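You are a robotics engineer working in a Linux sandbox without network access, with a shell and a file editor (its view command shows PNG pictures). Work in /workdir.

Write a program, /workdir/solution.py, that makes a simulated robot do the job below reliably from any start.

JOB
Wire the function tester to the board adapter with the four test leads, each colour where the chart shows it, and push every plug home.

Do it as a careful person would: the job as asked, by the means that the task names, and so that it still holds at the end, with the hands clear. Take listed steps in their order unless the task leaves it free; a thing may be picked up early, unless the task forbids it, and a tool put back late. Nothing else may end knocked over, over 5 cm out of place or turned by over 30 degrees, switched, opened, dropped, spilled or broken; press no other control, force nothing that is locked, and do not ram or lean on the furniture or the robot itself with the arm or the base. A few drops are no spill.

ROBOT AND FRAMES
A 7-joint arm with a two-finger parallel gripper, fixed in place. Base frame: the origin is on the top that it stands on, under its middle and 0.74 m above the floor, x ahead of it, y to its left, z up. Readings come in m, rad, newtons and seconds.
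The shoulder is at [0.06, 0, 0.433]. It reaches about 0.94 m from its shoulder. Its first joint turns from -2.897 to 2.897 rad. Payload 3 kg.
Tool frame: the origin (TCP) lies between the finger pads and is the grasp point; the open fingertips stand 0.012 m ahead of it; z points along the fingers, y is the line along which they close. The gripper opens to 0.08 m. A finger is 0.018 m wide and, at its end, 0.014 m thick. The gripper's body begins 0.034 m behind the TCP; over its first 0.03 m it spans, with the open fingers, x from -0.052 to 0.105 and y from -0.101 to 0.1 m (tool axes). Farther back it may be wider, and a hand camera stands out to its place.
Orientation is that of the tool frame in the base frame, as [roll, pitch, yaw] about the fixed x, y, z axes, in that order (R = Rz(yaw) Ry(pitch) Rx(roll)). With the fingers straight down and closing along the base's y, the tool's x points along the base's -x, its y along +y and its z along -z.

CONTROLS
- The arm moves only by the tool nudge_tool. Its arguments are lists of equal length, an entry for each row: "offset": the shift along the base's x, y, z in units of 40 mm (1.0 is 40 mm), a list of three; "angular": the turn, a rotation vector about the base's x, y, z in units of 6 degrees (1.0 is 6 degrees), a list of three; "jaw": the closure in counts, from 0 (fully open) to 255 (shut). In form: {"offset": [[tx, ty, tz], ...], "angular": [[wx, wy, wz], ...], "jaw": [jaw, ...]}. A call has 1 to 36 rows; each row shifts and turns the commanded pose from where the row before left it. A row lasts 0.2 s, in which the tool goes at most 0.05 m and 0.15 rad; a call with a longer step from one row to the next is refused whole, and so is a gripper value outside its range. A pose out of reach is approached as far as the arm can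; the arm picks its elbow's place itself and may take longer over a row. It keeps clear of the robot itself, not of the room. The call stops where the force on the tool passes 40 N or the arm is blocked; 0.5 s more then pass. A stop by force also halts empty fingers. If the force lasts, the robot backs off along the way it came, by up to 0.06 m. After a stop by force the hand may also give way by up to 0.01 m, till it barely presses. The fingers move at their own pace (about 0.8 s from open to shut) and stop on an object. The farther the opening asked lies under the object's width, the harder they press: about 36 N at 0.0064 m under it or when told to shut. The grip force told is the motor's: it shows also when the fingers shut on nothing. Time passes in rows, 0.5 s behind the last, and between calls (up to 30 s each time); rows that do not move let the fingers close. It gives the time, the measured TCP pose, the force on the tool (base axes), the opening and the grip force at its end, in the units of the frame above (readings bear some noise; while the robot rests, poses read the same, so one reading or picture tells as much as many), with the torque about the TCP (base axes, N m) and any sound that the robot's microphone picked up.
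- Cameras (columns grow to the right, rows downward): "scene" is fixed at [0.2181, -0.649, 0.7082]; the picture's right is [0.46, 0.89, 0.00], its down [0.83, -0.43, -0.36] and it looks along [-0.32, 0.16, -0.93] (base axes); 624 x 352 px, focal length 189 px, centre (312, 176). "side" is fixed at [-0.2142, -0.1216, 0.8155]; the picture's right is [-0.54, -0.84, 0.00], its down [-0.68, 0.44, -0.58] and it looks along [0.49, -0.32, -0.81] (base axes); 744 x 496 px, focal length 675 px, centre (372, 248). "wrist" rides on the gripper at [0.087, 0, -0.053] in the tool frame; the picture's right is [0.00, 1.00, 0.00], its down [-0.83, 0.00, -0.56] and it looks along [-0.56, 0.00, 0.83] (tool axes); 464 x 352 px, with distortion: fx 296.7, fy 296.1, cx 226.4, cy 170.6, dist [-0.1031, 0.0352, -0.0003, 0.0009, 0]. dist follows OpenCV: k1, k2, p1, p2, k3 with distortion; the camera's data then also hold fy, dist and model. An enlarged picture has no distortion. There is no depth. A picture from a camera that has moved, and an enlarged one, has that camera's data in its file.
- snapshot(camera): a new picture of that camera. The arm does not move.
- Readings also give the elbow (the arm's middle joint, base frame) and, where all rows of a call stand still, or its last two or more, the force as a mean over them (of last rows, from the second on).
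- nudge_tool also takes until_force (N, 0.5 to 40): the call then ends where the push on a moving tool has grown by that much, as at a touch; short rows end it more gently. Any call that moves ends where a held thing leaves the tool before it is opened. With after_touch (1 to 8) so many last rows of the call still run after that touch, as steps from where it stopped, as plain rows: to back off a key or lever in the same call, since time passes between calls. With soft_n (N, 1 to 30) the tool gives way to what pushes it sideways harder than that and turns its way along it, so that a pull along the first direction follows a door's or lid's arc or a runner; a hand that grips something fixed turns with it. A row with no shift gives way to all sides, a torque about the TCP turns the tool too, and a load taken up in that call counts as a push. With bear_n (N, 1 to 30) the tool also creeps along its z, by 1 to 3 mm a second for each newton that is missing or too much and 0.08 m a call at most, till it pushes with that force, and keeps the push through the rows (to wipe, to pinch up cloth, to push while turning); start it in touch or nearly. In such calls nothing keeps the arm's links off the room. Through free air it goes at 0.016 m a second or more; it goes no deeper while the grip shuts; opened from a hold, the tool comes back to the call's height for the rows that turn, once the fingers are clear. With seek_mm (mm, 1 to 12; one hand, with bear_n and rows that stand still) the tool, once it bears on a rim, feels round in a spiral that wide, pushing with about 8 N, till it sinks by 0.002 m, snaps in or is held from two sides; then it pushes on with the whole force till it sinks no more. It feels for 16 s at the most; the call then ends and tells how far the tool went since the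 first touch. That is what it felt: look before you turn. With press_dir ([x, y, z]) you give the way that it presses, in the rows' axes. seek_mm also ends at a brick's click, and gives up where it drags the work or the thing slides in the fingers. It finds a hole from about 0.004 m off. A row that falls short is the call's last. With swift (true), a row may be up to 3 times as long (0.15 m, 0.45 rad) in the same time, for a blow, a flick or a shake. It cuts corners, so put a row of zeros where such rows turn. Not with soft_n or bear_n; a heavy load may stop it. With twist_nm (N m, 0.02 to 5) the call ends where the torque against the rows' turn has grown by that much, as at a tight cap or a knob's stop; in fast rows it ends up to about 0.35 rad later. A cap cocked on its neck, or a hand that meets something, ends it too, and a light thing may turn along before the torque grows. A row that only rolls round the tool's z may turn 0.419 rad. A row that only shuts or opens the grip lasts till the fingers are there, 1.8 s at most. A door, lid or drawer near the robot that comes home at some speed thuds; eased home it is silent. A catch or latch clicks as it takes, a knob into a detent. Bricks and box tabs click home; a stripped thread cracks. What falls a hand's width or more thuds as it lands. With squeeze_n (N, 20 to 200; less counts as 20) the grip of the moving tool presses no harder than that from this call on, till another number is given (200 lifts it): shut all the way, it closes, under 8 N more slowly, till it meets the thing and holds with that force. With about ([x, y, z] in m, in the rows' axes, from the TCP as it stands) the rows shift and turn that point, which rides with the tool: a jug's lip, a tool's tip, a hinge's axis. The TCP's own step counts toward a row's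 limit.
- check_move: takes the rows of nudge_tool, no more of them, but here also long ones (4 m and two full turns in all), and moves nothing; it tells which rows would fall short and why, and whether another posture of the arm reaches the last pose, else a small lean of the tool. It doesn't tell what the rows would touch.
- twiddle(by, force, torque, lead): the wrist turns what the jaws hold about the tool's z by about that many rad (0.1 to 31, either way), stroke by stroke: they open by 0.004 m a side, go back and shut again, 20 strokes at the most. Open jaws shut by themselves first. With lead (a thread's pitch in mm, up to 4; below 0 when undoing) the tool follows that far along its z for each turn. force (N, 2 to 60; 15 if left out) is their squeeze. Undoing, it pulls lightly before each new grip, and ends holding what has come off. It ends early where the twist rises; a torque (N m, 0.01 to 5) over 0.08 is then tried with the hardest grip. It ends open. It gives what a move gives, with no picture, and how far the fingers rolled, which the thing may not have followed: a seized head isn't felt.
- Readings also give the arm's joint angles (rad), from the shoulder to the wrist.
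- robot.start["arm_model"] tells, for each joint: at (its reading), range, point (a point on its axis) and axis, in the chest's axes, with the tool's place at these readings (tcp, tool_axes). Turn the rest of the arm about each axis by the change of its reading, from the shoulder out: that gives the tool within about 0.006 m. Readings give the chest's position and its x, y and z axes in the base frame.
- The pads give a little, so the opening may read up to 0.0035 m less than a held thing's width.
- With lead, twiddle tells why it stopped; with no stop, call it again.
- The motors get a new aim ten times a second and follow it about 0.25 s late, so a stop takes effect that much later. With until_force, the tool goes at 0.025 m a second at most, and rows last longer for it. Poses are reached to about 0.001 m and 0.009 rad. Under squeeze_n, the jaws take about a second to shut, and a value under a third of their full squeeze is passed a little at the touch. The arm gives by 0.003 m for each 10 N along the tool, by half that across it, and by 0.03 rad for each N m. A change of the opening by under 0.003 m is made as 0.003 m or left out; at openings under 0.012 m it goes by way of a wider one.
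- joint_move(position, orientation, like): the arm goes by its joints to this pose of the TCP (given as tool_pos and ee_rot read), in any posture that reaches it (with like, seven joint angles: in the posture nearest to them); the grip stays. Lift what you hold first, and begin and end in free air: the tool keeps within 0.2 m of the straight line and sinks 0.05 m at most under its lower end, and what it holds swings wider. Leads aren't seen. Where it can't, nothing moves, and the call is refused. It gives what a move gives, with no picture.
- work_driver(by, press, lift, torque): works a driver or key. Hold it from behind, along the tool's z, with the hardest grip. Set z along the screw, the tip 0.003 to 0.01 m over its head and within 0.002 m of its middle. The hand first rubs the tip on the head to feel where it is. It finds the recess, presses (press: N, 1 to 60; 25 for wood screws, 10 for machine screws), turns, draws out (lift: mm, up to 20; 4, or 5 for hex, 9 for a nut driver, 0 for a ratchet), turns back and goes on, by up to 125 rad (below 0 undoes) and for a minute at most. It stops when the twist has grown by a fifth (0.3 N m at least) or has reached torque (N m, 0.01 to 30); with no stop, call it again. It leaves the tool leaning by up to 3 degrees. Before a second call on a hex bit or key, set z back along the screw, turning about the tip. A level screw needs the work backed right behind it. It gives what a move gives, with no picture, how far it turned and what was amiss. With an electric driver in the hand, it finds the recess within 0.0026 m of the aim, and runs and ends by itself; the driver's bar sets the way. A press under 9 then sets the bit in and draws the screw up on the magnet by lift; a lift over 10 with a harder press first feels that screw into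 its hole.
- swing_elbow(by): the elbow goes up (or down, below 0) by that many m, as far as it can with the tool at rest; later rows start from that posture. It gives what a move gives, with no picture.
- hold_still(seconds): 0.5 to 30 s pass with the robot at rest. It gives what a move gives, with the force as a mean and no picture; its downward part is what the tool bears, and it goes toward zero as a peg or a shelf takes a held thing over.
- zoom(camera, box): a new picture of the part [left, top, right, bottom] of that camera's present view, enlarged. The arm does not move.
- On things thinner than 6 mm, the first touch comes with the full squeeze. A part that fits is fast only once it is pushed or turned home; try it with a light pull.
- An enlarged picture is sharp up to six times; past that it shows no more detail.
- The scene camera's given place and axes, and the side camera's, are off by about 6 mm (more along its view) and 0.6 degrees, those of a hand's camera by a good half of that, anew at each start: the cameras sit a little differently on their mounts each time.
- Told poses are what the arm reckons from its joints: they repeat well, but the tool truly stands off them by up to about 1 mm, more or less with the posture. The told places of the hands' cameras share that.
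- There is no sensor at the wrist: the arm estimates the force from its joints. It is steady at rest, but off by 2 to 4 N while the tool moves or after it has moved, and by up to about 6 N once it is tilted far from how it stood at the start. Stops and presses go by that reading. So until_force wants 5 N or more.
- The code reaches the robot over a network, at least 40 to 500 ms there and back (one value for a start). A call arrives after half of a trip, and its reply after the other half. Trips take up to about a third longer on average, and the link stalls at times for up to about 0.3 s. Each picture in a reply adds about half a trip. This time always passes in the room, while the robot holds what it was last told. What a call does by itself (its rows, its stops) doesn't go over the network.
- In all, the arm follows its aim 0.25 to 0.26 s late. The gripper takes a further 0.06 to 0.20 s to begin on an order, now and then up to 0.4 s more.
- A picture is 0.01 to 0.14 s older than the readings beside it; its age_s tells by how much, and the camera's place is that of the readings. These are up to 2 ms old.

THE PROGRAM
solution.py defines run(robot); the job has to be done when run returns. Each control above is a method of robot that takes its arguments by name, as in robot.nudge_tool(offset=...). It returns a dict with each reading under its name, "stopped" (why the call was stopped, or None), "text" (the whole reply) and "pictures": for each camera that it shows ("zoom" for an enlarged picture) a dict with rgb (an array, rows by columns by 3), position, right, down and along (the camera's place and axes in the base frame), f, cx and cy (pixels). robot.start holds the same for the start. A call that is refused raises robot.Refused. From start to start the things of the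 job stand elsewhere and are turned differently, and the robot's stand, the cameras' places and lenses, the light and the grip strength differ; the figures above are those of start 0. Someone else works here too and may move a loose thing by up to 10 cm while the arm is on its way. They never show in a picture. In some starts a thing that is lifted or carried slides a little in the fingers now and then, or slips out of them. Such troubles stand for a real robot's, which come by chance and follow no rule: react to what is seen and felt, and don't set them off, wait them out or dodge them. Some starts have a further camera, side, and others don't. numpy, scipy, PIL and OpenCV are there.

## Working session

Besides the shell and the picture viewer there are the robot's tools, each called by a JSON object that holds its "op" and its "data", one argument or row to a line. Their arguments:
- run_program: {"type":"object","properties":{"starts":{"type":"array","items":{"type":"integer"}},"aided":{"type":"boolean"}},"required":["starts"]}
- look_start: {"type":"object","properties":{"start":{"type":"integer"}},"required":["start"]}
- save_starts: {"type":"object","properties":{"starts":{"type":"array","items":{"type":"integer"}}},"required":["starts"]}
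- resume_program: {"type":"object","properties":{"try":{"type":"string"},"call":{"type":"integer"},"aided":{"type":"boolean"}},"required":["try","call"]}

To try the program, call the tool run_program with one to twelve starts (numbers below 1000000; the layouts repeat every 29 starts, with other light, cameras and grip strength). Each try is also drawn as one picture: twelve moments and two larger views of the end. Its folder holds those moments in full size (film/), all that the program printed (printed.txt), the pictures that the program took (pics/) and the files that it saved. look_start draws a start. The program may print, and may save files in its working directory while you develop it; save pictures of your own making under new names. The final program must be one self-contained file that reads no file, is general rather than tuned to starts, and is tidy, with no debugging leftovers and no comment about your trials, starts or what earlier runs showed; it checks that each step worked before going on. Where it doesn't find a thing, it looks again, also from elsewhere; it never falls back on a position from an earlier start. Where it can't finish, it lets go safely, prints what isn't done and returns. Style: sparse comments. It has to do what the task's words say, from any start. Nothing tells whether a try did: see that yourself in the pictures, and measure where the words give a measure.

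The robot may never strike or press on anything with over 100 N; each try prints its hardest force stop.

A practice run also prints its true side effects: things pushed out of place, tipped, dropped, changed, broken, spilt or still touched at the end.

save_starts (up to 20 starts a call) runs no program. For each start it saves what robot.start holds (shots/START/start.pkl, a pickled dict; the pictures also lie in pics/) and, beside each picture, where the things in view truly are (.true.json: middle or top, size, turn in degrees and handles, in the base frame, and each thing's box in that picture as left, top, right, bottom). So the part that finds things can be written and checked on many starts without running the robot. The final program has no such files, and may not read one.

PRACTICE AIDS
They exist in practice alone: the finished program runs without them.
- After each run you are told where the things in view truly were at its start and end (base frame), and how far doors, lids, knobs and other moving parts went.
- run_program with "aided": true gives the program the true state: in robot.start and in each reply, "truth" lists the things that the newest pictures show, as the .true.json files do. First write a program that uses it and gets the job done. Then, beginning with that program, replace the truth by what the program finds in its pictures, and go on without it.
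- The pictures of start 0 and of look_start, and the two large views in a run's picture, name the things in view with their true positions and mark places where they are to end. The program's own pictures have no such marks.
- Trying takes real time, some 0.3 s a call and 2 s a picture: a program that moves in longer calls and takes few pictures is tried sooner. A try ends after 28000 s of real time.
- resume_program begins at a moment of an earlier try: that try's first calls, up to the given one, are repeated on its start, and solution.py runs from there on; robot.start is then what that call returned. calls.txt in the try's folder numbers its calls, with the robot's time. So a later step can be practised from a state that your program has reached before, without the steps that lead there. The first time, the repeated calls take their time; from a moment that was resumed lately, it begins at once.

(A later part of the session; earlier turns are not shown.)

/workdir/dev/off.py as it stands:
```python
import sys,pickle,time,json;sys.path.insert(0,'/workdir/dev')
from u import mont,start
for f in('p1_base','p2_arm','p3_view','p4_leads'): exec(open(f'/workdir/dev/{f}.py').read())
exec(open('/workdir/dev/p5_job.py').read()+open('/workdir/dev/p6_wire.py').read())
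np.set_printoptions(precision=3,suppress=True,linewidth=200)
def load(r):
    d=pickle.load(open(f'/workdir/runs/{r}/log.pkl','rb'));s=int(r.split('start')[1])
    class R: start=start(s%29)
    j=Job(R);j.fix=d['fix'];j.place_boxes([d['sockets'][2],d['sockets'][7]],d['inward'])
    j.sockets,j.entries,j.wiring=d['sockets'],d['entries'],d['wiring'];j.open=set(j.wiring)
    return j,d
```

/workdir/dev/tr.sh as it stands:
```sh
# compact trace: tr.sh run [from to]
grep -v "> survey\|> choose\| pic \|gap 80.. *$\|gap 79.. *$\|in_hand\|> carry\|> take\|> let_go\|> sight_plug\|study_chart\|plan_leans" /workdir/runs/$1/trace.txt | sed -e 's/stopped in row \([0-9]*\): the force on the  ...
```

```bash
cd /workdir/dev; cat p5_job.py; sed -n 1,200p p6_wire.py
```

```text
# ---------------------------------------------------------------- the job

# A plug is gripped this far behind its tip, with the hand tilted and the TCP at one of two heights.
GRIP_AT, GRIP_TILT, LOW_GRIP, HIGH_GRIP = 0.037, 0.3, 0.0163, 0.0187
GRIP_GAP, TIGHT_GAP = 0.024, 0.018
PATIENCE, UNPLUGGING_COST = 50, 6
GRIP_ZONE = patch(range(-46, -24, 2), (-2, 2))
BETWEEN_FINGERS = patch(range(-50, -23, 2), range(-10, 11, 2))
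UNDER_FINGERS = patch(range(-46, -23, 2), (*range(-28, -11, 2), *range(12, 29, 2)))
BEFORE_GRIP, BEHIND_GRIP = patch(range(-46, 3, 2), (-2, 2)), patch(range(-100, -47, 2), range(-8, 9, 4))
WAY_FORWARD = patch(range(-8, 33, 2), range(-12, 13, 4))
AROUND_CABLE = patch(range(-13, 14, 2), range(-25, 26, 2))
PULLS = np.concatenate([reach * bearing(np.arange(16) * np.pi / 8) for reach in (0.03, 0.05, 0.075, 0.1, 0.14, 0.2)])

# The fingers come down `landing` before the grip and slide to it; they draw the plug forward by `draw` before lifting.
Grasp = namedtuple("Grasp", "plug skew held gap landing draw risk")
Drag = namedtuple("Drag", "cost grip shift lift posture")


@dataclass(eq=False)
class Stage:
    """How a lead lies now or later: its open sockets, points on its cable and the moves that may follow."""
    colour: str
    sockets: list
    cable: np.ndarray
    moves: list


@dataclass(eq=False)
class Move:
    plug: Pose
    socket: int
    cost: float
    after: Stage


def grip_of(plug):
    return plug.p - GRIP_AT * plug.R[..., 0]


def nearness(cable, points):
    """1 where a cable passes a point, falling to 0 well away from it."""
    gaps = np.linalg.norm((cable - points[..., None, :])[..., :2], axis=-1)
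    return np.clip((0.06 - gaps.min(-1, initial=1)) / 0.04, 0, 1)


def nominal_grip(height):
    R = turn([0, 1, 0], np.pi - GRIP_TILT).T
    return Pose(R @ [GRIP_AT, 0, PLUG_HALF - height], R)


def swivelled(plug, angle):
    R = turn(UP, angle) @ plug.R
    return Pose(grip_of(plug) + GRIP_AT * R[..., 0], R)


def taking(grasp):
    """The tool's poses above the plug, landed, on the plug, out from under a cable, and up."""
    pick, ahead = tool_for(swivelled(grasp.plug, grasp.skew), grasp.held), grasp.plug.R[:, 0]
    return [shifted(pick, by) for by in (0.075 * UP, grasp.landing * ahead, 0,
                                         grasp.draw * ahead + 0.008 * UP, grasp.draw * ahead + 0.065 * UP)]


class Job:
    def __init__(self, robot):
        self.robot, self.arm = robot, Arm(robot)
        self.wrist = robot.start["pictures"]["wrist"]
        view, tool = View(self.wrist), self.arm.pose
        self.mount = Pose((view.eye - tool.p) @ tool.R, tool.R.T @ view.axes)
        self.fix = np.zeros(6)
        self.wiring, self.depths, self.holding = {}, {}, None
        self.open, self.unchecked, self.unpressed, self.parked = set(), set(), set(), set()
        self.failed, self.pressed, self.tried, self.cleared = [], [], [], []

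    def picture(self, target, half_width):
        """An enlarged hand-camera picture of the space round a point."""
        self.arm.settle()
        tool = self.arm.pose
        local = ((target - tool.p) @ tool.R - self.mount.p) @ self.mount.R
        size = np.array(self.wrist["rgb"].shape[1::-1])
        half = size / 2 * min(1, half_width * self.wrist["f"] / local[2] / (size[0] / 2))
        middle = np.clip([self.wrist["cx"], self.wrist["cy"]] + self.wrist["f"] * local[:2] / local[2],
                         half, size - half)
        box = np.round(np.r_[middle - half, middle + half]).astype(int).tolist()
        return View(self.robot.zoom(camera="wrist", box=box)["pictures"]["zoom"], self.fix)

    def viewpoint(self, target, distance, heading, slant, lean=0.0):
        """The tool's pose that shows the target above the fingers, seen aslant from behind the heading."""
        axes = turn(heading, lean) @ hand_axes(heading, slant - 0.46)
        sight = turn(heading, lean) @ (np.sin(slant) * heading - np.cos(slant) * UP)
        return Pose(target - distance * sight - axes @ self.mount.p, axes)

    def look(self, target, distance, heading, slant, half_width, swings=(0, 0.5, -0.5)):
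        away = np.sign(np.cross(heading, UP) @ (target - self.arm.pivots[0]))
        options = [self.viewpoint(target, distance, turn(UP, swing) @ heading, slant + more, away * lean)
                   for lean, more in ((0, 0), (0.2, 0), (0.4, 0.1), (0.6, 0.2)) for swing in swings]
        return self.picture(target, half_width) if self.arm.travel(options) else None

    def board_sightings(self):
        """Places where the circuit board may be: first from the start's pictures, then looking round."""
        pictures = self.robot.start["pictures"]
        for step in range(7):
            yield from sorted((board for picture in pictures.values() for board in find_boards(View(picture))),
                              key=lambda board: board[0])[:2]
            spot = np.array([*self.arm.pose.p[:2], 0.42])
            self.arm.travel([Pose(spot, hand_axes(bearing(step * np.pi / 3), 0))])
            self.arm.settle()
            pictures = {name: self.robot.snapshot(camera=name)["pictures"][name] for name in pictures}

    def find_boxes(self):
        for _, centre, _ in self.board_sightings():
            heading = flat(centre - self.arm.pose.p)
            view = self.look(centre, 0.45, heading, 0.1, 0.4, swings=(0, 0.8, -0.8, 1.6, -1.6, 2.4, -2.4))
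            boards = find_boards(view) if view else []
            if not boards:
                continue
            _, centre, axis = min(boards, key=lambda board: board[0])
            inward = back_of(view, centre, axis)
            if inward is None:
                continue
            adapter = centre * [1, 1, 0] - 0.04 * inward + SOCKET_HEIGHT * UP
            if self.measure_sockets([adapter - BOX_SPACING * np.cross(inward, UP), adapter], inward):
                return
            self.arm.obstacles = list(STAND)
        raise GiveUp("the tester and the adapter were not found")

    def place_boxes(self, middles, inward):
        self.inward, self.along = inward, np.cross(inward, UP)
        self.origin = np.mean(middles, axis=0) * [1, 1, 0]
        axes = np.stack([self.along, inward, UP], 1)
        tester, adapter = (middle * [1, 1, 0] for middle in middles)
        self.boxes = [Block(tester + axes @ [0, 0.05, 0.035], (0.113, 0.05, 0.035), axes),
                      Block(adapter + axes @ [0, 0.05, 0.035], (0.108, 0.05, 0.035), axes),
                      Block(adapter + axes @ [0, 0.05, 0.075], (0.063, 0.043, 0.006), axes),
                      Block(adapter + axes @ [0, 0.05, 0.08], (0.08, 0.014, 0.01), axes),
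                      Block(adapter + axes @ [0, 0.065, 0.1], (0.05, 0.02, 0.02), axes)]
        chart = Block(self.origin + axes @ [0, 0.25, 0.1], (0.28, 0.09, 0.16), turn(self.along, -0.33) @ axes)
        walls = [Block(self.origin + axes @ [0, 0.46, 0.5], (1.5, 0.1, 1.0), axes),
                 Block(self.origin + axes @ [0.7, 0, 0.5], (0.1, 1.5, 1.0), axes)]
        self.arm.obstacles = [*STAND, *self.boxes, chart, *walls]

    def measure_sockets(self, middles, inward):
        self.place_boxes(middles, inward)
        sightings = []
        for box in (1, 0):
            seen = 0
            for distance, slant, swing, lean in ((0.3, 0.85, 0, 0), (0.26, 1.15, 0, 0), (0.25, 0.95, 0.5, 0),
                                                 (0.25, 0.95, -0.5, 0), (0.25, 0.9, 0, 0.35), (0.25, 0.9, 0, -0.35),
                                                 (0.33, 1.0, 0.25, 0), (0.33, 1.0, -0.25, 0)):
                pose = self.viewpoint(middles[box], distance, turn(UP, swing) @ inward, slant, lean)
                if seen >= 5 or not self.arm.travel([pose]):
                    continue
                view = self.picture(middles[box], 0.13)
                pixels = find_sockets(view, middles[box], inward, light=box == 0)
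                if pixels is not None:
                    seen += 1
                    sightings.append((view.picture, box, pixels))
                    points = view.onto(pixels, SOCKET_HEIGHT * UP)
                    middles[box], inward = points.mean(0), np.cross(UP, flat(points[-1] - points[0]))
            if seen < 2:
                return False
        rows, self.fix, misfit = adjust(sightings, [[*middle[:2], angle_of(inward), middle[2]] for middle in middles])
        self.sockets = np.concatenate([socket_row(*row) for row in rows])
        self.place_boxes([self.sockets[2], self.sockets[7]], np.cross(UP, flat(self.sockets[9] - self.sockets[0])))
        self.entries = np.repeat(bearing(rows[:, 2]), 5, axis=0)
        return misfit < 0.0008

    def study_chart(self):
        centre = self.origin + 0.216 * self.inward + 0.13 * UP
        for distance, slant, aside in ((0.48, 1.0, 0), (0.55, 0.9, 0), (0.45, 1.1, 0.06), (0.45, 1.1, -0.06)):
            view = self.look(centre - 0.04 * self.inward + aside * self.along, distance, self.inward, slant, 0.3)
            wiring = view and read_chart(view, centre, self.along, turn(self.along, -0.33) @ UP)
            if wiring:
                self.wiring, self.open = wiring, set(wiring)
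                return
        raise GiveUp("the chart could not be read")

    def plug_at(self, socket, depth=PIN, roll=0.0, height=0.0):
        entry = self.entries[socket]
        return Pose(self.sockets[socket] + depth * entry + height * UP, turn(entry, roll) @ level(entry))

    def seated(self, without=None):
        return [plug_block(self.plug_at(socket)) for socket in set(self.wiring) - self.open - {without}]

    def anchors(self, colour):
        return [self.plug_at(socket) for socket in set(self.wiring) - self.open if self.wiring[socket] == colour]

    def open_for(self, colour):
        return sorted(socket for socket in self.open if self.wiring[socket] == colour)

    def away(self, socket):
        return np.sign(self.along @ (self.sockets[socket] - self.arm.pivots[0]))

    def insertion(self, socket, held):
        """The tool's poses above the socket, before it and with the plug home."""
        return [tool_for(self.plug_at(socket, depth, self.rolls[socket], height), held)
                for depth, height in ((-0.015, 0.04), (-0.015, 0), (PIN, 0))]

    def room(self, pose, gap, plugs):
        return np.minimum(self.arm.hand_room(pose, plugs), finger_room(pose, gap, plugs))

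    def plan_sockets(self):
        """Near the stand the hand must lean away from it, and then needs some other sockets empty."""
        self.rolls, self.needs_empty, self.show_poses, held = {}, {}, {}, nominal_grip(LOW_GRIP)
        for socket in self.wiring:
            best = (np.inf, 0)
            for roll in np.arange(0, 0.7, 0.05):
                self.rolls[socket] = self.away(socket) * roll
                poses = self.insertion(socket, held)
                cost = 3 * roll + 300 * max(0, 0.01 - min(self.arm.hand_room(pose) for pose in poses))
                if cost < best[0]:
                    best = min(best, (cost + self.arm.route(poses)[1] / 3, self.rolls[socket]))
            self.rolls[socket] = best[1]
            self.needs_empty[socket] = {
                other for other in self.wiring if other != socket and 0.002 > min(
                    self.room(pose, 0.02, [plug_block(self.plug_at(other))]) for pose in self.insertion(socket, held))}
            for aside in (0, 0.05, 0.1, 0.15):
                spot = self.sockets[socket] - 0.11 * self.inward + self.away(socket) * aside * self.along
                pose = self.show_poses[socket] = Pose(spot + 0.05 * UP, hand_axes(self.inward, -0.2))
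                if self.arm.hand_room(pose) > 0.03 and self.arm.route([pose])[1] < 1.5:
                    break

    def screens(self):
        return [*STAND, *self.boxes, *self.seated(), *finger_blocks(self.arm.pose, self.arm.gap)]

    def survey(self):
        """The bench's map and the loose plugs by colour; looks from more places while some are missing."""
        bench = Bench(self.origin, self.inward, {self.wiring[socket] for socket in set(self.wiring) - self.open})
        side = np.sign(self.along @ (self.arm.pose.p - self.origin) + 1e-9)
        rounds = (((0.29, -0.15), (0, -0.18), (-0.29, -0.15)),
                  ((-0.15, -0.25), (0.15, -0.25), (0.38, -0.24), (0.36, 0), (-0.36, 0), (-0.38, -0.24)))
        self.arm.set_gap(0.08)
        for places, scatter in zip(rounds, (0.01, 0.04)):
            for u, n in places + self.arm.rng.uniform(-scatter, scatter, np.shape(places)):
                view = self.look(self.origin + side * u * self.along + n * self.inward, 0.43, self.inward, 0, 0.3)
                if view:
                    bench.add(view, self.screens())
            loose = {colour: bench.plugs(colour, len(self.open_for(colour))) for colour in COLOURS}
            if sum(map(len, loose.values())) == len(self.open):
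                break
        for colour, plugs in loose.items():
            if len(plugs) == len(self.open_for(colour)) - 1:
                plugs += filter(None, [bench.far_end(colour, (plugs + self.anchors(colour))[0])])
        return bench, loose

    def look_closely(self, bench, colour, plug):
        """Adds a look from straight above a plug to the map; gives the plug as seen there, or None."""
        middle = plug_block(plug).centre
        view = self.look(middle, 0.24, self.inward, 0, 0.1)
        if view:
            bench.add(view, self.screens())
        found = bench.plugs(colour, len(self.open_for(colour)))
        return min((seen for seen in found if np.linalg.norm(plug_block(seen).centre - middle) < 0.04),
                   key=lambda seen: np.linalg.norm(seen.p - plug.p), default=None)

    def cramped(self, plug, seated):
        """For one or many plug poses: how hard it is for the arm to get at the plug."""
        pick = tool_for(plug, nominal_grip(LOW_GRIP))
        radius = np.linalg.norm((pick.p - self.arm.pivots[0])[..., :2], axis=-1)
        return (100 * np.maximum(0, 0.02 - self.room(pick, GRIP_GAP, seated + self.boxes[:2]))
                + 25 * np.maximum(0, np.abs(radius - 0.51) - 0.21))

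    def laid_cable(self, colour):
        """Roughly where a lead will lie when both its plugs are in."""
        a, b = (boot_of(self.plug_at(socket)) for socket, its in self.wiring.items() if its == colour)
        t, span = np.linspace(0, 1, 60)[:, None], np.linalg.norm(b - a)
        sag = 0.54 * np.sqrt(max(0, LEAD_LENGTH ** 2 - span ** 2)) * self.inward
        pinch = 0.47 * (span - 0.16) * unit(b - a)
        return ((1 - t) ** 3 * a + t ** 3 * b
                + 3 * t * (1 - t) * ((1 - t) * (a + pinch) + t * (b - pinch) - sag))

    def foresee(self, bench, colour, plugs):
        """A lead as it lies, with all the ways to go on with it."""
        sockets, done = self.open_for(colour), Stage(colour, [], self.laid_cable(colour), [])

        def move(plug, socket, after, extra=0):
            cost = np.linalg.norm(self.sockets[socket] - plug.p) + min(3, self.cramped(plug, self.seated()))
            return Move(plug, socket, cost + extra, after)

        stage = Stage(colour, sockets, bench.spots(colour), [])
        if len(plugs) == 1:
            stage.moves = [move(plugs[0], socket, done) for socket in sockets]
        if len(plugs) == 2:
            halves = [bench.cable(colour, plug)[:22] for plug in plugs]
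            for (a, b), (socket, rest) in product(((0, 1), (1, 0)), (sockets, sockets[::-1])):
                plug, partner, goal = plugs[a], plugs[b], self.plug_at(socket)
                grip, home = grip_of(plug), grip_of(goal)
                chain = np.r_[[grip], spaced(np.r_[halves[a], halves[b][::-1]], 0.025), [partner.p - PIN * partner.R[:, 0]]]
                shifts = np.r_[np.linspace(grip, home - 0.09 * self.inward, 11), [home - 0.045 * self.inward, home]] - grip
                turns = wrap(angle_of(goal.R[:, 0]) - angle_of(plug.R[:, 0])) * np.minimum(1, np.arange(13) / 10)
                (cable,), ends = dragged(chain, shifts[:, None], turns[:, None])
                moved, cable = Pose(ends.p[0], ends.R[0]), spaced(cable, 0.005)
                sides = np.sign(np.array([plug.p - partner.p, goal.p - partner.p, goal.p - self.sockets[rest]]) @ self.along)
                extra = (0.5 * np.abs(np.diff(sides)).sum() + 3 * nearness(cable[:60], grip_of(moved))
                         + 10 * np.linalg.norm(plug_block(moved).centre - plug_block(partner).centre))
                stage.moves.append(move(plug, socket, Stage(colour, [rest], cable, [move(moved, rest, done)]), extra))
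        return stage

    def blocks(self, socket, later):
        return any(socket in self.needs_empty[other] for other in later)

    def plan_moves(self, bench, loose):
        """The insertions that can come next, first those by which the fewest plugs get covered or swept along."""
        crossings = {colour: bench.crossings(colour, plugs) for colour, plugs in loose.items() if plugs}

        @lru_cache(None)
        def hindrance(stage, move):
            under = crossings[move.after.colour][stage.colour]
            swept = (nearness(stage.cable, under) * (1 - nearness(move.after.cable, under))).max(initial=0)
            return (100 * self.blocks(move.socket, stage.sockets) + 0.1 * (len(stage.sockets) == 1)
                    + (3 if len(stage.sockets) < 2 else 1) * nearness(stage.cable, grip_of(move.plug))
                    + 3 * swept * bool(stage.sockets))

        def options(stages):
            for i, stage in enumerate(stages):
                for move in stage.moves:
                    cost = move.cost + sum(hindrance(other, move) for other in stages if other is not stage)
                    yield cost + remaining((*stages[:i], move.after, *stages[i + 1:])), move

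        @lru_cache(None)
        def remaining(stages):
            return min((cost for cost, _ in options(stages)), default=0)

        ranked = sorted(options([self.foresee(bench, colour, loose[colour]) for colour in COLOURS]), key=lambda o: o[0])
        return [(cost, move) for cost, move in ranked if not self.blocks(move.socket, self.open)]

    def plan_grasp(self, bench, colour, plug):
        """A grip that leaves all cables outside the fingers, which may have to push one off the plug.

        It is higher where a cable lies flat beside the plug, and narrow where the fingers must press one down."""
        def crossed(layer, pose, zone):
            return bench.under(layer, pose, zone).max() > 0.6

        if self.failures_at(plug.p) > 1:
            return None
        others, fixed = bench.others(colour), self.seated() + self.boxes[:2]
        hanging = [other for other in bench.hanging if other != colour]
        before = crossed(others, plug, BEFORE_GRIP)
        behind = any(crossed(np.minimum(others, bench.layer(other)), plug, BEHIND_GRIP) for other in hanging)
        penned = behind and (before or crossed(others, plug, WAY_FORWARD) or (self.origin - plug.p) @ self.inward < 0.05)
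        landings = [-back for back in (0.012, 0.022, 0.032) if not behind]
        grips = [*product((LOW_GRIP, HIGH_GRIP), (0, 0.2, -0.2), [GRIP_GAP], [0]),
                 *product([LOW_GRIP], [0], [GRIP_GAP], landings), *product([HIGH_GRIP], [0], [TIGHT_GAP], [0, *landings])]
        for height, skew, gap, landing in grips:
            draw = 0 if penned else 0.04 * behind - 0.03 * bool(before or landing)
            grasp = Grasp(plug, skew, nominal_grip(height), gap, landing, draw, 3 * penned + 2.5 * (gap == TIGHT_GAP))
            axis, poses = shifted(plug, landing * plug.R[:, 0]), taking(grasp)
            in_the_way = (crossed(bench.tall if height == HIGH_GRIP else bench.anything, swivelled(axis, skew), UNDER_FINGERS)
                          or any(crossed(bench.layer(other) * (bench.ahead < HANGING), axis, BETWEEN_FINGERS)
                                 for other in hanging if other != "black"))
            if not (crossed(others, axis, GRIP_ZONE) or in_the_way and gap == GRIP_GAP
                    or min(self.room(pose, gap, fixed) for pose in poses) < 0.002 or self.arm.route(poses)[1] > 6):
                return grasp
        return None

    def failures_at(self, spot):
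        return sum(np.linalg.norm(spot - other) < 0.012 for other in self.failed)

    def ways(self, first, last):
        """Chains of tool poses from one pose to another, turning either way round."""
        swing = wrap(angle_of(last.R[:, 1]) - angle_of(first.R[:, 1]))
        for angle in (swing, swing - 2 * np.pi * np.sign(swing))[:1 + int(abs(swing) > 0.1)]:
            rest = Rotation.from_matrix((turn(UP, angle) @ first.R).T @ last.R).as_rotvec()
            count = int(max(np.linalg.norm(last.p - first.p) / 0.08, abs(angle) / 0.4, np.linalg.norm(rest) / 0.25))
            for arch in (0, 0.035, 0.07):
                poses = [Pose(first.p + t * (last.p - first.p) + arch * (t < 1) * UP,
                              turn(UP, t * angle) @ first.R @ Rotation.from_rotvec(t * rest).as_matrix())
```

```bash
cd /workdir/dev; sed -n 200,620p p6_wire.py
```

```text
                              turn(UP, t * angle) @ first.R @ Rotation.from_rotvec(t * rest).as_matrix())
                         for t in np.linspace(0, 1, count + 2)[1:]]
                if all(self.arm.hand_room(pose) > 0.012 for pose in poses[:-1]):
                    yield poses
                    break

    def plan_pickup(self, grasp, socket):
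        """The posture above the plug from which it can be carried to the socket, or None."""
        poses = taking(grasp)
        routes = [self.arm.route(poses + way) for way in self.ways(poses[-1], self.show_poses[socket])]
        chain, _ = min(routes, key=lambda route: route[1], default=(None, 0))
        return chain[0] if chain else None

    def sight_plug(self, colour, guess, spread, half_width, roll=0.0):
        view = self.picture(guess.p - BODY_MIDDLE * guess.R[:, 0], half_width)
        return fit_plug(view, colour, guess, spread, finger_blocks(self.arm.pose, self.arm.gap), roll=roll)

    def take(self, colour, grasp, posture):
        arm = self.arm
        arm.set_gap(grasp.gap + 0.03 * abs(grasp.skew))
        if not arm.reach(posture):
            raise Setback("the plug was not reached")
        plug, match = self.sight_plug(colour, grasp.plug, (0.004, 0.004, 0, 0, 0, 0.1), 0.07)
        ahead, aside, _ = seen_from(grasp.plug, plug).p
        if match < 0.6 or abs(aside) > 0.008 or abs(ahead) > 0.015:
            raise Setback("the plug does not lie where it was seen")
        # Seen aslant, a plug that lies on a cable seems farther off than it is.
        plug = shifted(plug, (np.clip(ahead, -0.002, 0.002) - ahead) * plug.R[:, 0])
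        _, landed, pick, *lifting = taking(grasp._replace(plug=plug))
        self.shut_on_plug(*(landed, pick)[:1 + bool(grasp.landing)])
        self.holding = pick
        for pose in lifting:
            self.check_hold(arm.slide(pose, 0.005, until_force=12))

    def shut_on_plug(self, *poses):
        arm, across = self.arm, poses[0].R[:, 1]
        if not (arm.can_slide(poses[0]) and arm.slide(shifted(poses[0], 0.025 * unit(UP - across[2] * across)))
                and all(arm.slide(pose, 0.004, until_force=8) or arm.near(pose, 0.003, 0.05) for pose in poses)):
            raise Setback("the fingers did not get round the plug")
        arm.set_gap(0)
        if not 0.0105 < arm.gap < 0.018:
            raise Setback("the fingers did not close on the plug alone")

    def check_hold(self, arrived=True):
        if self.arm.gap < 0.009:
            self.holding = None
            raise Setback("the plug slipped out")
        if not arrived:
            raise Setback("the hand was stopped on its way")

    def carry(self, goal, onward=()):
        for _ in range(3):
            routes = [(*self.arm.route([*way, *onward], holding=True), way) for way in self.ways(self.arm.pose, goal)]
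            chain, _, way = min(routes, key=lambda route: route[1], default=(None, 0, ()))
            if chain:
                for q in chain[:len(way)]:
                    self.check_hold(self.arm.to_posture(q))
                return
        raise Setback("no way was found for the plug")

    def in_hand(self, colour, held):
        """How the plug really lies between the fingers."""
        expected = carried_by(self.arm.pose, held)
        # A twisted cable may stand its plug on edge, and the fingers then hold it by its edges.
        roll = np.interp(self.arm.gap, (0.0128, 0.0162, 0.0173), (0, 0.45, np.pi / 4))
        plug, match = self.sight_plug(colour, expected, (0.003, 0.001, 0.003, 0, 0.1, 0), 0.04, roll)
        self.check_hold()
        slid = seen_from(expected, plug)
        if match < 0.75 or abs(slid.R[2, 0]) > 0.3 or np.linalg.norm(slid.p) > 0.016:
            raise Setback("the plug has slid too far in the fingers")
        return carried_by(held, Pose(slid.p * [1, 0, 1], slid.R))

    def depth_in(self, socket, plug):
        return (plug.p - self.sockets[socket]) @ self.entries[socket]

    def advance(self, socket, held, depth, step, **guards):
        """Moves along the socket's axis till the pin is that deep; gives the depth that it reached."""
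        arm = self.arm
        rest = depth - self.depth_in(socket, carried_by(arm.aim, held))
        arm.slide(shifted(arm.aim, rest * self.entries[socket]), step, **guards)
        self.check_hold()
        return self.depth_in(socket, carried_by(arm.pose, held))

    def enter(self, socket, held):
        """Gets the pin into the socket, feeling for it if the pin meets the rim."""
        arm, before = self.arm, self.insertion(socket, held)[1]
        self.check_hold(arm.can_slide(before) and arm.slide(before, 0.005, until_force=10))
        self.advance(socket, held, -0.005, 0.004, until_force=8)
        depth = self.advance(socket, held, 0.01, 0.0012, until_force=7)
        if depth < 0.0035:
            self.advance(socket, held, depth - 0.003, 0.002)
            arm.feel(bear_n=20, seek_mm=5, press_dir=self.entries[socket].tolist())
        if self.depth_in(socket, carried_by(arm.pose, held)) > 0.0035:
            self.push_home(socket, held, (23, 32))
        self.check_hold()
        depth, *aside = seen_from(self.plug_at(socket, 0), carried_by(arm.pose, held)).p
        if "snap" not in arm.heard and (depth < 0.0055 or np.hypot(*aside) > 0.006):
            self.advance(socket, held, -0.015, 0.004)
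            raise Setback("the pin did not find the socket")

    def push_home(self, socket, held, forces):
        for force in forces:
            if "snap" not in self.arm.heard:
                pushing = -np.dot(self.arm.reply["wrist_force"], self.entries[socket])
                self.advance(socket, held, PIN + 0.018, 0.001, until_force=float(np.clip(force - pushing, 5, force)))

    def connect(self, socket, grasp, posture):
        colour = self.wiring[socket]
        self.failed.append(grasp.plug.p)
        self.take(colour, grasp, posture)
        self.carry(self.show_poses[socket], self.insertion(socket, grasp.held)[:1])
        held = self.in_hand(colour, grasp.held)
        self.tried.append(socket)
        # A picture may mislead the same way each time.
        if self.tried.count(socket) % 3 == 0:
            held = grasp.held
        above, *onward = self.insertion(socket, held)
        if min(self.room(pose, 0.013, self.seated()) for pose in onward) < -0.002:
            raise Setback("the hand has no room at the socket")
        self.carry(above, onward)
        self.arm.heard.discard("snap")
        self.enter(socket, held)
        self.holding, self.failed, self.depths[socket] = None, [], PIN
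        self.open.remove(socket)
        self.parked.discard(socket)
        self.unchecked.add(socket // 5)
        if not self.open:
            self.unchecked, self.unpressed = {0, 1}, set(self.wiring)
        elif "snap" in self.arm.heard:
            self.unchecked.clear()

    def is_home(self, socket):
        return socket not in self.open and self.depths[socket] > PIN - 0.003

    def grip_in(self, socket):
        """The tool's pose on a plug that is in its socket, or None where the hand has no room."""
        pose = tool_for(self.plug_at(socket, min(PIN, self.depths[socket]), self.rolls[socket]), nominal_grip(LOW_GRIP))
        return pose if self.room(pose, 0.02, self.seated(without=socket)) > -0.001 else None

    def regrip(self, socket):
        arm, pose = self.arm, self.grip_in(socket)
        home = self.insertion(socket, nominal_grip(LOW_GRIP))[2]
        routes = (arm.route([shifted(pose, 0.06 * UP), pose, home]) for _ in range(5))
        arm.set_gap(0.02)
        if not any(chain and arm.reach(chain[0]) for chain, _ in routes):
            raise Setback("the plug was not reached")
        try:
            self.shut_on_plug(pose)
        finally:
            if arm.gap < 0.006:
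                self.open.add(socket)
                del self.depths[socket]

    def press(self, socket):
        """Pushes a plug that is in its socket as far as it goes."""
        self.unpressed.remove(socket)
        self.pressed.append(socket)
        if all(other // 5 != socket // 5 for other in self.unpressed):
            self.unchecked.add(socket // 5)
        if self.grip_in(socket):
            self.regrip(socket)
            self.arm.heard.discard("snap")
            self.push_home(socket, nominal_grip(LOW_GRIP), (18,) if self.is_home(socket) else (23, 32))

    def unplug(self, socket, spot, freed):
        """Draws a plug out again, to lie at the spot till the lead of the freed colour is in."""
        held = nominal_grip(LOW_GRIP)
        self.failed.append(self.sockets[socket])
        self.regrip(socket)
        self.unchecked.add(socket // 5)
        if self.advance(socket, held, -0.012, 0.002) > -0.005:
            raise Setback("the plug did not come out")
        self.holding = tool_for(spot, held)
        self.open.add(socket)
        self.parked = (self.parked - set(self.open_for(freed))) | {socket}
        del self.depths[socket]

    def review(self, box):
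        """Looks at a box's plugs from above, to see how deep each is in its socket."""
        self.arm.set_gap(0.08)
        view = self.look(self.sockets[5 * box + 2] - 0.035 * self.inward, 0.25, self.inward, 0.1, 0.12)
        if not view:
            raise Setback("the plugs could not be looked at")
        screens = [*STAND[:2], *self.boxes, *finger_blocks(self.arm.pose, self.arm.gap)]
        for socket in [socket for socket in self.depths if socket // 5 == box]:
            guess = self.plug_at(socket, PIN - 0.002, self.rolls[socket])
            plug, match = fit_plug(view, self.wiring[socket], guess, (0.004, 0.001, 0, 0, 0, 0), screens, self.seated())
            self.depths[socket] = self.depth_in(socket, plug)
            if match < 0.5 or self.depths[socket] < 0.001:
                self.open.add(socket)
                self.unpressed.discard(socket)
            else:
                if not self.is_home(socket) and self.pressed.count(socket) < 4:
                    self.unpressed.add(socket)
                self.open.discard(socket)
        self.unchecked.remove(box)

    def let_go(self):
        """Lays down a plug that is still held, opens the hand a little and draws it back."""
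        arm = self.arm
        if self.holding is not None:
            pick = self.holding
            try:
                arm.slide(shifted(arm.pose, UP * max(0, 0.08 - arm.pose.p[2])))
                self.carry(shifted(pick, 0.07 * UP))
            except Setback:
                pass
            if self.holding is not None:
                arm.slide(shifted(arm.pose, UP * (pick.p[2] + 0.002 - arm.pose.p[2])), 0.005, until_force=8)
            self.holding = None
        if not arm.near(arm.aim, 0.002, 1):
            arm.slide(arm.pose, 0.004)
        if arm.jaw == 255:
            arm.set_gap(max(0.02, arm.gap + 0.006))
        if arm.pose.p[2] < 0.09:
            arm.slide(shifted(arm.pose, -arm.pose.R[:, 2] * min(0.075, 0.11 - arm.pose.p[2])))

    def from_edge(self, points):
        return BENCH_DEPTH + (points - self.origin) @ self.inward

    def resting_cost(self, bench, colour, plugs, clearances):
        """For many poses of a plug: how hard it would be to take it from there, now or later."""
        to_others, to_tall = (bench.under(gaps, plugs, patch((-46, -37, -28), (0,))).min(-1) for gaps in clearances)
        later = [self.laid_cable(other) for other in COLOURS if other != colour and self.open_for(other)]
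        seats = [plug_block(self.plug_at(socket)) for socket in set(self.wiring) - set(self.open_for(colour))]
        return (self.cramped(plugs, seats) + 5 * np.clip((0.05 - to_tall) / 0.03, 0, 1)
                + 2 * np.clip(1 - to_others / 0.04, 0, 1) + 0.7 * nearness(np.reshape(later, (-1, 3)), grip_of(plugs))
                + 0.5 * (1 - plugs.R[..., 0] @ self.inward)
                + 60 * np.maximum(0, 0.07 - self.from_edge(grip_of(plugs))))

    def drags(self, bench, colour, plug, partners, coming):
        """Ways to draw a plug by its cable to a free place, away from a coming cable: (cost, grip pose, shift)."""
        cable, own, others = bench.cable(colour, plug), bench.layer(colour), bench.others(colour)
        clearances, anchors = bench.clearances(colour, np.r_[[plug.p], cable[:20]]), self.anchors(colour)
        to_edge = np.inf if anchors else max(0, self.from_edge(cable).min())
        for i in range(2, min(len(cable) - 1, 31), 2):
            run, ends = flat(cable[i - 1] - cable[i + 1]), cable[i] + PULLS
            spot, beside = Pose(cable[i], level(run)), np.abs(AROUND_CABLE[:, 1]) > 0.0075
            if (bench.under(others, spot, AROUND_CABLE).max() > 0.5 or bench.at(own, cable[i - 1:i + 2]).min() < 0.3
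                    or bench.under(own, spot, AROUND_CABLE[beside]).max() > 0.6
                    or self.from_edge(cable[i]) < 0.025):
                continue
            steps = np.linspace(0.1, 1, 10)[:, None, None] * PULLS
            chain = np.r_[spaced(cable[i::-1], 0.02), [plug.p - PIN * plug.R[:, 0]]]
            _, plugs = dragged(chain, steps, np.zeros(steps.shape[:2]))
            cost = (self.resting_cost(bench, colour, plugs, clearances) + 5 * nearness(coming, grip_of(plugs))
                    + 0.04 * i + 3 * np.linalg.norm(PULLS, axis=1) + 15 * np.maximum(0, -PULLS @ self.inward - to_edge))
            sweeping = sum(weight * np.clip(2 - bench.at(gaps, cable[i] + steps).min(0) / 0.01, 0, 1)
                           for weight, gaps in zip((6, 3), clearances))
            allowed = ((unit(PULLS) @ run < 0.3) | (i < 5)) & (np.linalg.norm(plugs.p - plug.p, axis=1) > 0.02)
            for points in (ends, plugs.p):
                allowed &= (self.from_edge(points) > 0.03) & (np.abs((points - self.origin) @ self.along) < 0.42)
            for boot in map(boot_of, partners + anchors):
                slack = max(0.8 * (LEAD_LENGTH - 0.01 * i), np.linalg.norm(cable[i] - boot))
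                cost += (200 if anchors else 20) * np.maximum(0, np.linalg.norm(ends - boot, axis=1) - slack)
            for swing, tilt in product((0, 0.5, -0.5, np.pi, np.pi + 0.5, np.pi - 0.5), (0, 0.4, -0.4)):
                axes = hand_axes(turn(UP, swing) @ run, tilt)
                grip = Pose(cable[i] * [1, 1, 0] + (0.0132 + 0.007 * abs(tilt)) * UP - 0.01 * axes[:, 2] * [1, 1, 0], axes)
                rooms = [self.room(shifted(grip, t * PULLS), 0.02, self.seated() + self.boxes[:2]) for t in (0, 0.5, 1)]
                for k in np.flatnonzero(allowed & (cost < 10) & (np.min(rooms, 0) > 0.003) & (not self.failures_at(grip.p))):
                    yield cost[k] + sweeping[k] + 0.8 * abs(np.sin(swing)) + 2 * abs(tilt), grip, PULLS[k]

    def plan_drag(self, bench, colour, plug, partners, coming=np.empty((0, 3))):
        unreachable = []
        for cost, grip, shift in sorted(self.drags(bench, colour, plug, partners, coming), key=lambda option: option[0]):
            if sum(grip is other for other in unreachable) < 2 and len(unreachable) < 80:
                chain, strain = self.arm.route([shifted(grip, by) for by in (0.08 * UP, 0, shift / 2, shift)])
                if strain < 4:
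                    # A plug that hangs over the bench's edge would catch on it unless it is lifted.
                    return Drag(cost, grip, shift, 0.09 * (self.from_edge(plug_block(plug).centre) < 0.015), chain[0])
                unreachable.append(grip)
        return None

    def drag(self, grip, shift, lift, posture):
        arm = self.arm
        self.failed.append(grip.p)
        arm.set_gap(0.02)
        if not (arm.reach(posture) and arm.can_slide(grip) and arm.slide(shifted(grip, 0.015 * UP))):
            raise Setback("the cable was not reached")
        arm.slide(grip, 0.0015, until_force=8)
        if arm.pose.p[2] < grip.p[2] + 0.0015:
            arm.set_gap(0)
        if not 0.0008 < arm.gap < 0.0048:
            raise Setback("the cable was not caught")
        for by in (0, lift * UP + shift / 4, shift) if lift else (0, shift):
            goal = shifted(grip, by + 0.006 * UP)
            if not (arm.can_slide(goal) and arm.slide(goal, 0.005, until_force=10 if lift else 7)):
                back = 0 if lift else np.clip((arm.pose.p - grip.p) @ unit(shift), 0, 0.025)
                arm.slide(shifted(arm.pose, -back * unit(shift)), 0.005)
                raise Setback("the cable was not drawn all the way")

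    def plan_clearing(self, bench, loose, move):
        """A drag that first frees another lead's plug, which would be hard to get at after this move."""
        drags, bare = [], Bench(self.origin, self.inward, set())
        for colour in COLOURS:
            for plug in loose[colour] * (colour != self.wiring[move.socket] and self.cleared.count(colour) < 3):
                trouble = 5 * nearness(move.after.cable, grip_of(plug))
                if self.cramped(plug, self.seated()) > 1 and not self.plan_grasp(bare, colour, plug):
                    trouble += 5
                drag = trouble > 3.2 and self.plan_drag(bench, colour, plug, but(loose[colour], plug), move.after.cable)
                if drag and drag.cost < trouble:
                    drags.append((drag.cost - trouble, colour, drag))
        _, colour, drag = min(drags, key=lambda item: item[0], default=(0, None, None))
        self.cleared.append(colour)
        return drag

    def plan_unplugging(self, bench, colour, stuck):
        """The socket whose lead is most in the way of a loose plug, and a free place for its own plug; or None."""
        def remoteness(socket):
            shown = (bench.layer(self.wiring[socket]) > 0.8) & (self.wiring[socket] != colour)
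            gap = np.linalg.norm(bench.points[shown] - middle, axis=1).min(initial=0.05)
            return np.linalg.norm(self.sockets[socket] - middle) + 5 * gap + 0.05 * self.tried.count(socket)

        middle = grip_of(stuck)
        sockets = [socket for socket in set(self.wiring) - self.open if self.needs_empty[socket] <= self.parked
                   and self.grip_in(socket) and self.failures_at(self.sockets[socket]) < 2]
        if not sockets or len(self.parked) > 3:
            return None
        socket = min(sockets, key=remoteness)
        its = self.wiring[socket]
        tether, = (boot_of(self.plug_at(other)) for other in self.wiring if other != socket and self.wiring[other] == its)
        boots = bench.points[250:480:15, 150:950:15].reshape(-1, 1, 3)
        headings = bearing(angle_of(boots - tether) + np.linspace(-1.2, 1.2, 5))
        plugs = Pose(boots + BOOT_END * headings, level(headings))
        cables = np.linspace(tether, boots, 12)
        cost = (self.resting_cost(bench, its, plugs, bench.clearances(its, tether[None]))
                + 30 * np.abs(np.linalg.norm(boots - tether, axis=2) - 0.65 * LEAD_LENGTH)
                + 40 * np.maximum(0, 0.15 - np.linalg.norm((cables - middle)[..., :2], axis=-1).min(0))
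                + 5 * np.linalg.norm(boots - self.sockets[socket], axis=2) - np.sum(headings * flat(boots - tether), -1))
        for index in zip(*np.unravel_index(cost.argsort(axis=None)[:40], cost.shape)):
            spot = Pose(plugs.p[index], plugs.R[index])
            pick = tool_for(spot, nominal_grip(LOW_GRIP))
            if self.arm.route([shifted(pick, 0.07 * UP), pick])[1] < 3:
                return socket, spot
        return None

    def step(self):
        """Puts in the next plug, or first draws a plug free, or takes out one whose lead pens it in."""
        bench, loose = self.survey()
        tried, options, waiting = set(), [], self.parked if self.open - self.parked else ()
        for cost, move in self.plan_moves(bench, loose):
            if id(move.plug) in tried or move.socket in waiting or any(option[0] <= cost for option in options):
                continue
            tried.add(id(move.plug))
            colour = self.wiring[move.socket]
            plug = self.look_closely(bench, colour, move.plug)
            grasp = plug and self.plan_grasp(bench, colour, plug)
            posture = grasp and self.plan_pickup(grasp, move.socket)
            if posture is not None:
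                options.append((cost + grasp.risk, partial(self.connect, move.socket, grasp, posture), move))
            if posture is None or grasp.risk:
                drag = self.plan_drag(bench, colour, plug or move.plug, but(loose[colour], move.plug))
                if drag:
                    options.append((cost + 0.7 * drag.cost, partial(self.drag, *drag[1:]), None))
                unplugging = self.plan_unplugging(bench, colour, plug or move.plug)
                if unplugging:
                    options.append((cost + UNPLUGGING_COST, partial(self.unplug, *unplugging, colour), None))
        if not options:
            self.failed, self.parked, self.unchecked = [], set(), {socket // 5 for socket in self.depths}
            raise Setback("no plug can be taken or drawn free")
        _, action, move = min(options, key=lambda option: option[0])
        drag = move and self.plan_clearing(bench, loose, move)
        if drag:
            self.drag(*drag[1:])
        else:
            action()

    def wire(self):
        self.find_boxes()
        self.study_chart()
        self.plan_sockets()
        fewest, patience = len(self.open), PATIENCE
        while self.unchecked or self.unpressed or self.open:
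            if not patience:
                raise GiveUp("no more headway was made")
            try:
                if self.unchecked:
                    self.review(min(self.unchecked))
                elif self.unpressed:
                    self.press(min(self.unpressed))
                else:
                    self.step()
            except (Setback, self.robot.Refused) as setback:
                print(f"Trying again: {setback}.")
            self.let_go()
            if "pop" in self.arm.heard:
                self.arm.heard.remove("pop")
                self.unchecked = {0, 1}
            patience = PATIENCE if len(self.open) < fewest else patience - 1
            fewest = min(fewest, len(self.open))

    def report(self):
        missing = [f"{colour} in {SOCKET_NAMES[socket]}" for socket, colour in sorted(self.wiring.items())
                   if not self.is_home(socket)]
        if not self.wiring:
            print("Not done: no lead is plugged in.")
        elif missing:
            print(f"Not done: {', '.join(missing)}.")
        else:
            print("Done: all plugs are home.")


def run(robot):
    job = Job(robot)
    try:
        job.wire()
    except Exception as reason:
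        print(f"Stopping: {reason}.")
        with suppress(robot.Refused):
            job.let_go()
    job.report()
```

```bash
cd /workdir/dev; sh tr.sh 024_start83 | grep -n "MAP" | sed -n '15,20p'; sh tr.sh 024_start83 | awk '/MAP 17/,/MAP 18/' | cut -c1-260; ls ../runs/024_start83; grep -n "#112[0-3]" -A0 ../runs/024_start83/trace.txt | cut -c1-900
```

```text
262: MAP 15 
281: MAP 16 
305: MAP 17 
325: MAP 18 
342: MAP 19 
359: MAP 20 
 MAP 17 
> look_closely 
 < look_closely P[176.2, -476.9]
> connect (6,(P[176.2, -476.9],0,P[-32.5, 0.0, 20.3],0.024,0,0.04,0),[-0.885, 0.626, -0.233, 2.269, 2.158, 0.044, -1.813])
 #671 t1052 [ 206.3 -402. 160.2] F [-1.9 -0.8 -1. ] gap 23.9 
 < sight_plug (P[174.5, -475.7],0.9663)
 #676 t1061 [ 167.3 -440. 40.9] F [-0.1 -1.1 0.1] gap 23.9 
 #677 t1063 {'uf': 8} [ 167.7 -439. 15.7] F [-1. -0.5 0.2] gap 23.9 
 #678 t1064 [ 167.8 -439. 15.9] F [-0.7 -0.7 0.5] gap 12.2 
 #679 t1067 {'uf': 12} [ 175.2 -479.1 24.1] F [-2.2 -2.1 0. ] gap 12.2 
 #680 t1070 {'uf': 12} [ 174.9 -478.9 81.6] F [-1. -0.7 0. ] gap 12.2 
 < sight_plug (P[395.1, -446.8, 60.9],0.967)
 > enter 
 #692 t1084 {'uf': 10} [ 415.7 -426. 44.2] F [-0.3 -0.6 1.7] gap 12.2 
 #693 t1085 {'uf': 8} [ 422.7 -419. 44.3] F [-0.5 -0.4 0.7] gap 12.2 
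 #694 t1088 {'uf': 7} [ 431.3 -410.2 44.9] F [2.2 0.3 1.3] gap 12.2 STOP13 
 #695 t1094 {'uf': 23.0} [ 434.8 -406.7 45.1] F [-3.1 -3.2 3. ] gap 12.2 STOP22 
 #696 t1098 {'uf': 27.5} [ 435.2 -406.4 45.4] F [-2.3 -2.8 2.7] gap 12.2 STOP18 ['heard: snap']
 #697 t1099 [ 436. -405.4 44.2] F [0.2 0.1 1.8] gap 20.0 
 #698 t1100 [ 422.9 -417.6 105.9] F [-0.6 -0.8 0.5] gap 20.0 
 MAP 18 
calls.txt
film
film.png
log.pkl
map01.png
map02.png
map03.png
map04.png
map05.png
map06.png
map07.png
map08.png
map09.png
map10.png
map11.png
map12.png
map13.png
map14.png
map15.png
map16.png
map17.png
map18.png
map19.png
map20.png
map21.png
map22.png
map23.png
map24.png
map25.png
pics
printed.txt
solution.py
trace.txt
839:     #1120 t1754 nudge  [ 434.3 -407.5   45.3] F [0.  0.5 2. ] gap 12.2  
840:     #1121 t1758 nudge {'until_force': 23.0} [ 434.7 -406.8   45.7] F [-2.  -1.5  1.1] gap 12.2 stopped in row 15: the force on the tool changed by as much as was ask 
841:     #1122 t1762 nudge {'until_force': 29.52640169116065} [ 434.8 -406.7   45.9] F [-2.5 -4.   1.1] gap 12.2 stopped in row 19: the force on the tool changed by as much as was ask 
--
843:     #1123 t1763 nudge  [ 435.6 -405.4   45.7] F [-0.1 -0.4  0.5] gap 20.2  
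```

```bash
cd /workdir/dev; cat dbg.py; cat tr.sh; cat h.py; ls ../runs | tail -15
```

```text
# ---- development logging
import pickle, time, traceback
np.set_printoptions(precision=3, suppress=True, linewidth=200)
_run = run
def run(robot):
    LOG = []; out = open('trace.txt', 'w'); state = {}
    def say(*a): out.write(' '.join(map(str, a)) + '\n'); out.flush()
    def brief(v):
        if isinstance(v, Pose): return f'P{np.round(v.p*1000,1).tolist()}'
        if isinstance(v, np.ndarray): return str(np.round(v,3).tolist())
        if isinstance(v, float): return f'{v:.4g}'
        if isinstance(v, (tuple, list)): return '(' + ','.join(brief(x) for x in v) + ')'
        if isinstance(v, dict): return '{' + ','.join(f'{k}:{brief(x)}' for k, x in v.items()) + '}'
        return str(v)[:60] if isinstance(v, (str, int, bool, set, np.generic, type(None))) else type(v).__name__
    stack = []
    def wrap_(cls, name, quiet=False):
        f = getattr(cls, name)
        def g(self, *a, **k):
            if cls is Job: state['job'] = self
            if not quiet: say('  ' * (len(stack) - 1) + '>', name, brief(a) if name in ('connect','drag','sight_plug','press','unplug') else '')
            if name == 'drag' and self.cleared[-1:] and len(self.cleared) > state.get('cl', 0): say('  CLEARING', self.cleared[-1])
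            if name in ('drag', 'connect', 'unplug'):
                state['cl'] = len(self.cleared)
                b = state['survey'][0]; px = lambda p: tuple(int(x) for x in (p - b.corner) @ b.axes * 1000)
                p, q = (a[0].p, a[0].p + a[1]) if name == 'drag' else (self.sockets[a[0]], a[1].p) if name == 'unplug' else (a[1].plug.p, self.sockets[a[0]])
                cv2.arrowedLine(state['im'], px(p), px(q), (255, 0, 255) if name != 'connect' else (0, 200, 200), 2)
                cv2.imwrite(f'map{state["n"]:02d}.png', state['im'][50:560, 30:1070, ::-1]); state['drags'] = state.get('drags', 0) + (name == 'drag') + 100 * (name == 'unplug')
            stack.append(name)
            try:
                r = f(self, *a, **k)
            except Setback as e:
                say('  ' * len(stack), '!', e, self.arm.q) if not hasattr(e,'told') else 0; e.told=1; raise
            except Exception:
                if name == 'wire': say(traceback.format_exc()); real_print(traceback.format_exc()[-500:])
                raise
            finally: stack.pop()
            if name == 'review': say('  depths', {s: round(float(x) * 1000, 1) for s, x in self.depths.items() if s // 5 == a[0]}, self.open)
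            if name == 'survey': state['survey'] = r; state['n'] = state.get('n', 0) + 1; say('  MAP', state['n'], 'missing' * (len(self.open) - sum(map(len, r[1].values()))))
            if r is not None and not quiet and name != 'survey': say('  ' * len(stack) + '<', name, brief(r))
            if name == 'picture':
                LOG.append(dict(stack=list(stack), picture=r.picture, tool=tuple(self.arm.pose), gap=self.arm.gap, fix=self.fix, truth=state.get('truth'), args=state.get('args'), open=set(self.open), n=state.get('n', 0)))
                if 'sight_plug' in stack: say('  ' * len(stack), 'pic', len(LOG) - 1)
            if name == 'plan_sockets': say(brief(self.rolls), self.needs_empty)
            if name in ('survey', 'look_closely'):
                b, loose = state['survey']
                im = (255 * (1 - b.layers @ np.array([[0,1,1],[0,.2,1],[1,.7,0],[1,1,1]]))).clip(0, 255).astype(np.uint8)
                im[~np.isfinite(b.range)] = (200, 255, 200)
                for c in COLOURS:
                    for pl in loose[c]:
                        cv2.polylines(im, [np.round((pl.p + np.array([[0,0,0],[-.014,.009,0],[-.048,.009,0],[-.048,-.009,0],[-.014,-.009,0]]) @ pl.R.T - b.corner) @ b.axes * 1000).astype(np.int32)], True, (0,160,0), 2)
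                state['im'] = im
                cv2.imwrite(f'map{state["n"]:02d}.png', im[50:560, 30:1070, ::-1])
            return r
        setattr(cls, name, g)
    for n in 'plan_sockets survey look_closely take carry in_hand enter let_go connect drag sight_plug press review wire unplug'.split():
        if hasattr(Job, n): wrap_(Job, n)
    wrap_(Job, 'picture', True)
    for n in ('sight_plug', 'in_hand'):
        def keep(f):
            def g(self, *a, **k):
                state['args'] = [tuple(x) if isinstance(x, Pose) else x for x in a]
                return f(self, *a, **k)
            return g
        setattr(Job, n, keep(getattr(Job, n)))
    class Spy:
        Refused = robot.Refused; start = robot.start; count = 0
        def __getattr__(self, name):
            def call(**k):
                Spy.count += 1
                try: r = getattr(robot, name)(**k)
                except robot.Refused as e:
                    say('   REFUSED', name, str(e)[:200], state['job'].arm.q, np.array(k.get('like', 0))); raise
                if 'truth' in r and name in ('zoom', 'snapshot'): state['truth'] = r['truth']
                if name == 'check_move':
                    if 'fall short' in r['text']: say('   SHORT', r['text'][:200])
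                elif name == 'nudge_tool' or r.get('stopped'):
                    j = state.get('job'); heard = [l for l in r['text'].split('\n') if 'heard' in l or 'sank' in l or 'first touch' in l]
                    extra = {a: b for a, b in k.items() if a in ('until_force', 'seek_mm')}
                    say('  ' * len(stack), f'#{Spy.count} t{r["time"]:.0f}', name[:5], extra or '', np.round(np.array(r['tool_pos']) * 1000, 1), 'F', np.round(r['wrist_force'], 1), 'gap', round(r['finger_gap'] * 1000, 1), (r['stopped'] or '')[:70], [h[:160] for h in heard] or '')
                return r
            return call
    global print
    said = []; import builtins; real_print = builtins.print
    def print(text):
        if text not in said: real_print(text)
        said.append(text)
    try:
        _run(Spy())
    except Exception:
        say(traceback.format_exc()); print(traceback.format_exc()[-400:])
    finally:
        j = state.get('job')
        pickle.dump(dict(log=LOG, **{k: getattr(j, k, None) for k in ('fix', 'origin', 'inward', 'sockets', 'entries', 'wiring')}), open('log.pkl', 'wb'))
        real_print('END open', j and j.open, 'time', j and j.arm.reply['time'], 'calls', Spy.count, 'setbacks', len(said), 'drags', state.get('drags'))
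# compact trace: tr.sh run [from to]
grep -v "> survey\|> choose\| pic \|gap 80.. *$\|gap 79.. *$\|in_hand\|> carry\|> take\|> let_go\|> sight_plug\|study_chart\|plan_leans" /workdir/runs/$1/trace.txt | sed -e 's/stopped in row \([0-9]*\): the force on the tool changed by as much as was.\{0,5\}/STOP\1 /; s/nudge //; s/until_force/uf/; s/  */ /g; s/, 6.5\]/]/g; s/\(\.[0-9]\)[0-9]\{4,\}/\1/g' | sed -e 's/^\(> connect ([0-9],P\[[^]]*\],[-0-9.]*\),P\[[^,]*, [^,]*, \([^]]*\)\].*/\1 h\2/' | cut -c1-${4:-210} | sed -n "${2:-1},${3:-1000}p"
exec(open('/workdir/dev/off.py').read())
def at_map(j,d,n,close=True):
    g=[e for e in d['log'] if e['stack'][-1:]==['survey'] and e['n']==n-1]
    j.open=set(g[0]['open']);j.depths={s:PIN for s in set(j.wiring)-j.open}
    if close: g+=[e for e in d['log'] if e['stack'][-1:]==['look_closely'] and e['n']==n]
    b=Bench(j.origin,j.inward,{j.wiring[s] for s in set(j.wiring)-j.open})
    for e in g: b.add(View(e['picture'],e['fix']),[*STAND,*j.boxes,*j.seated(),*finger_blocks(Pose(*e['tool']),.08)])
    loose={c:b.plugs(c,len(j.open_for(c))) for c in COLOURS}
    for c,plugs in loose.items():
        if len(plugs)==len(j.open_for(c))-1: plugs+=filter(None,[b.far_end(c,(plugs+j.anchors(c))[0])])
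    return b,loose
023_start77
023_start78
023_start90
024_start79
024_start80
024_start81
024_start82
024_start83
024_start84
024_start85
024_start86
024_start87
024_start88
024_start91
024_start92
```

```bash
cd /workdir/dev; cat ../runs/024_start83/printed.txt | tail -40; ls ../runs/024_start83/film ../runs/024_start83/pics | tail -30; grep -n "^69[4-7] \|^112[0-3] \|^102[0-2] " ../runs/024_start83/calls.txt | cut -c1-400
```

```text
Trying again: the plug has slid too far in the fingers.
Trying again: the pin did not find the socket.
Trying again: the plug does not lie where it was seen.
Done: all plugs are home.
END open set() time 1794.4 calls 1146 setbacks 9 drags 303
891_zoom.json
891_zoom.png
911_zoom.json
911_zoom.png
915_zoom.json
915_zoom.png
929_zoom.json
929_zoom.png
944_zoom.json
944_zoom.png
948_zoom.json
948_zoom.png
951_zoom.json
951_zoom.png
954_zoom.json
954_zoom.png
957_zoom.json
957_zoom.png
961_zoom.json
961_zoom.png
972_zoom.json
972_zoom.png
985_zoom.json
985_zoom.png
988_zoom.json
988_zoom.png
991_zoom.json
991_zoom.png
998_zoom.json
998_zoom.png
694:694 1088.4 s nudge_tool
695:695 1093.5 s nudge_tool
696:696 1097.8 s nudge_tool
697:697 1098.8 s nudge_tool
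1020:1020 1603.4 s nudge_tool
1021:1021 1604.7 s nudge_tool
1022:1022 1606.1 s joint_move
1120:1120 1757.5 s nudge_tool
1121:1121 1761.9 s nudge_tool
1122:1122 1763.0 s nudge_tool
1123:1123 1764.8 s nudge_tool
```

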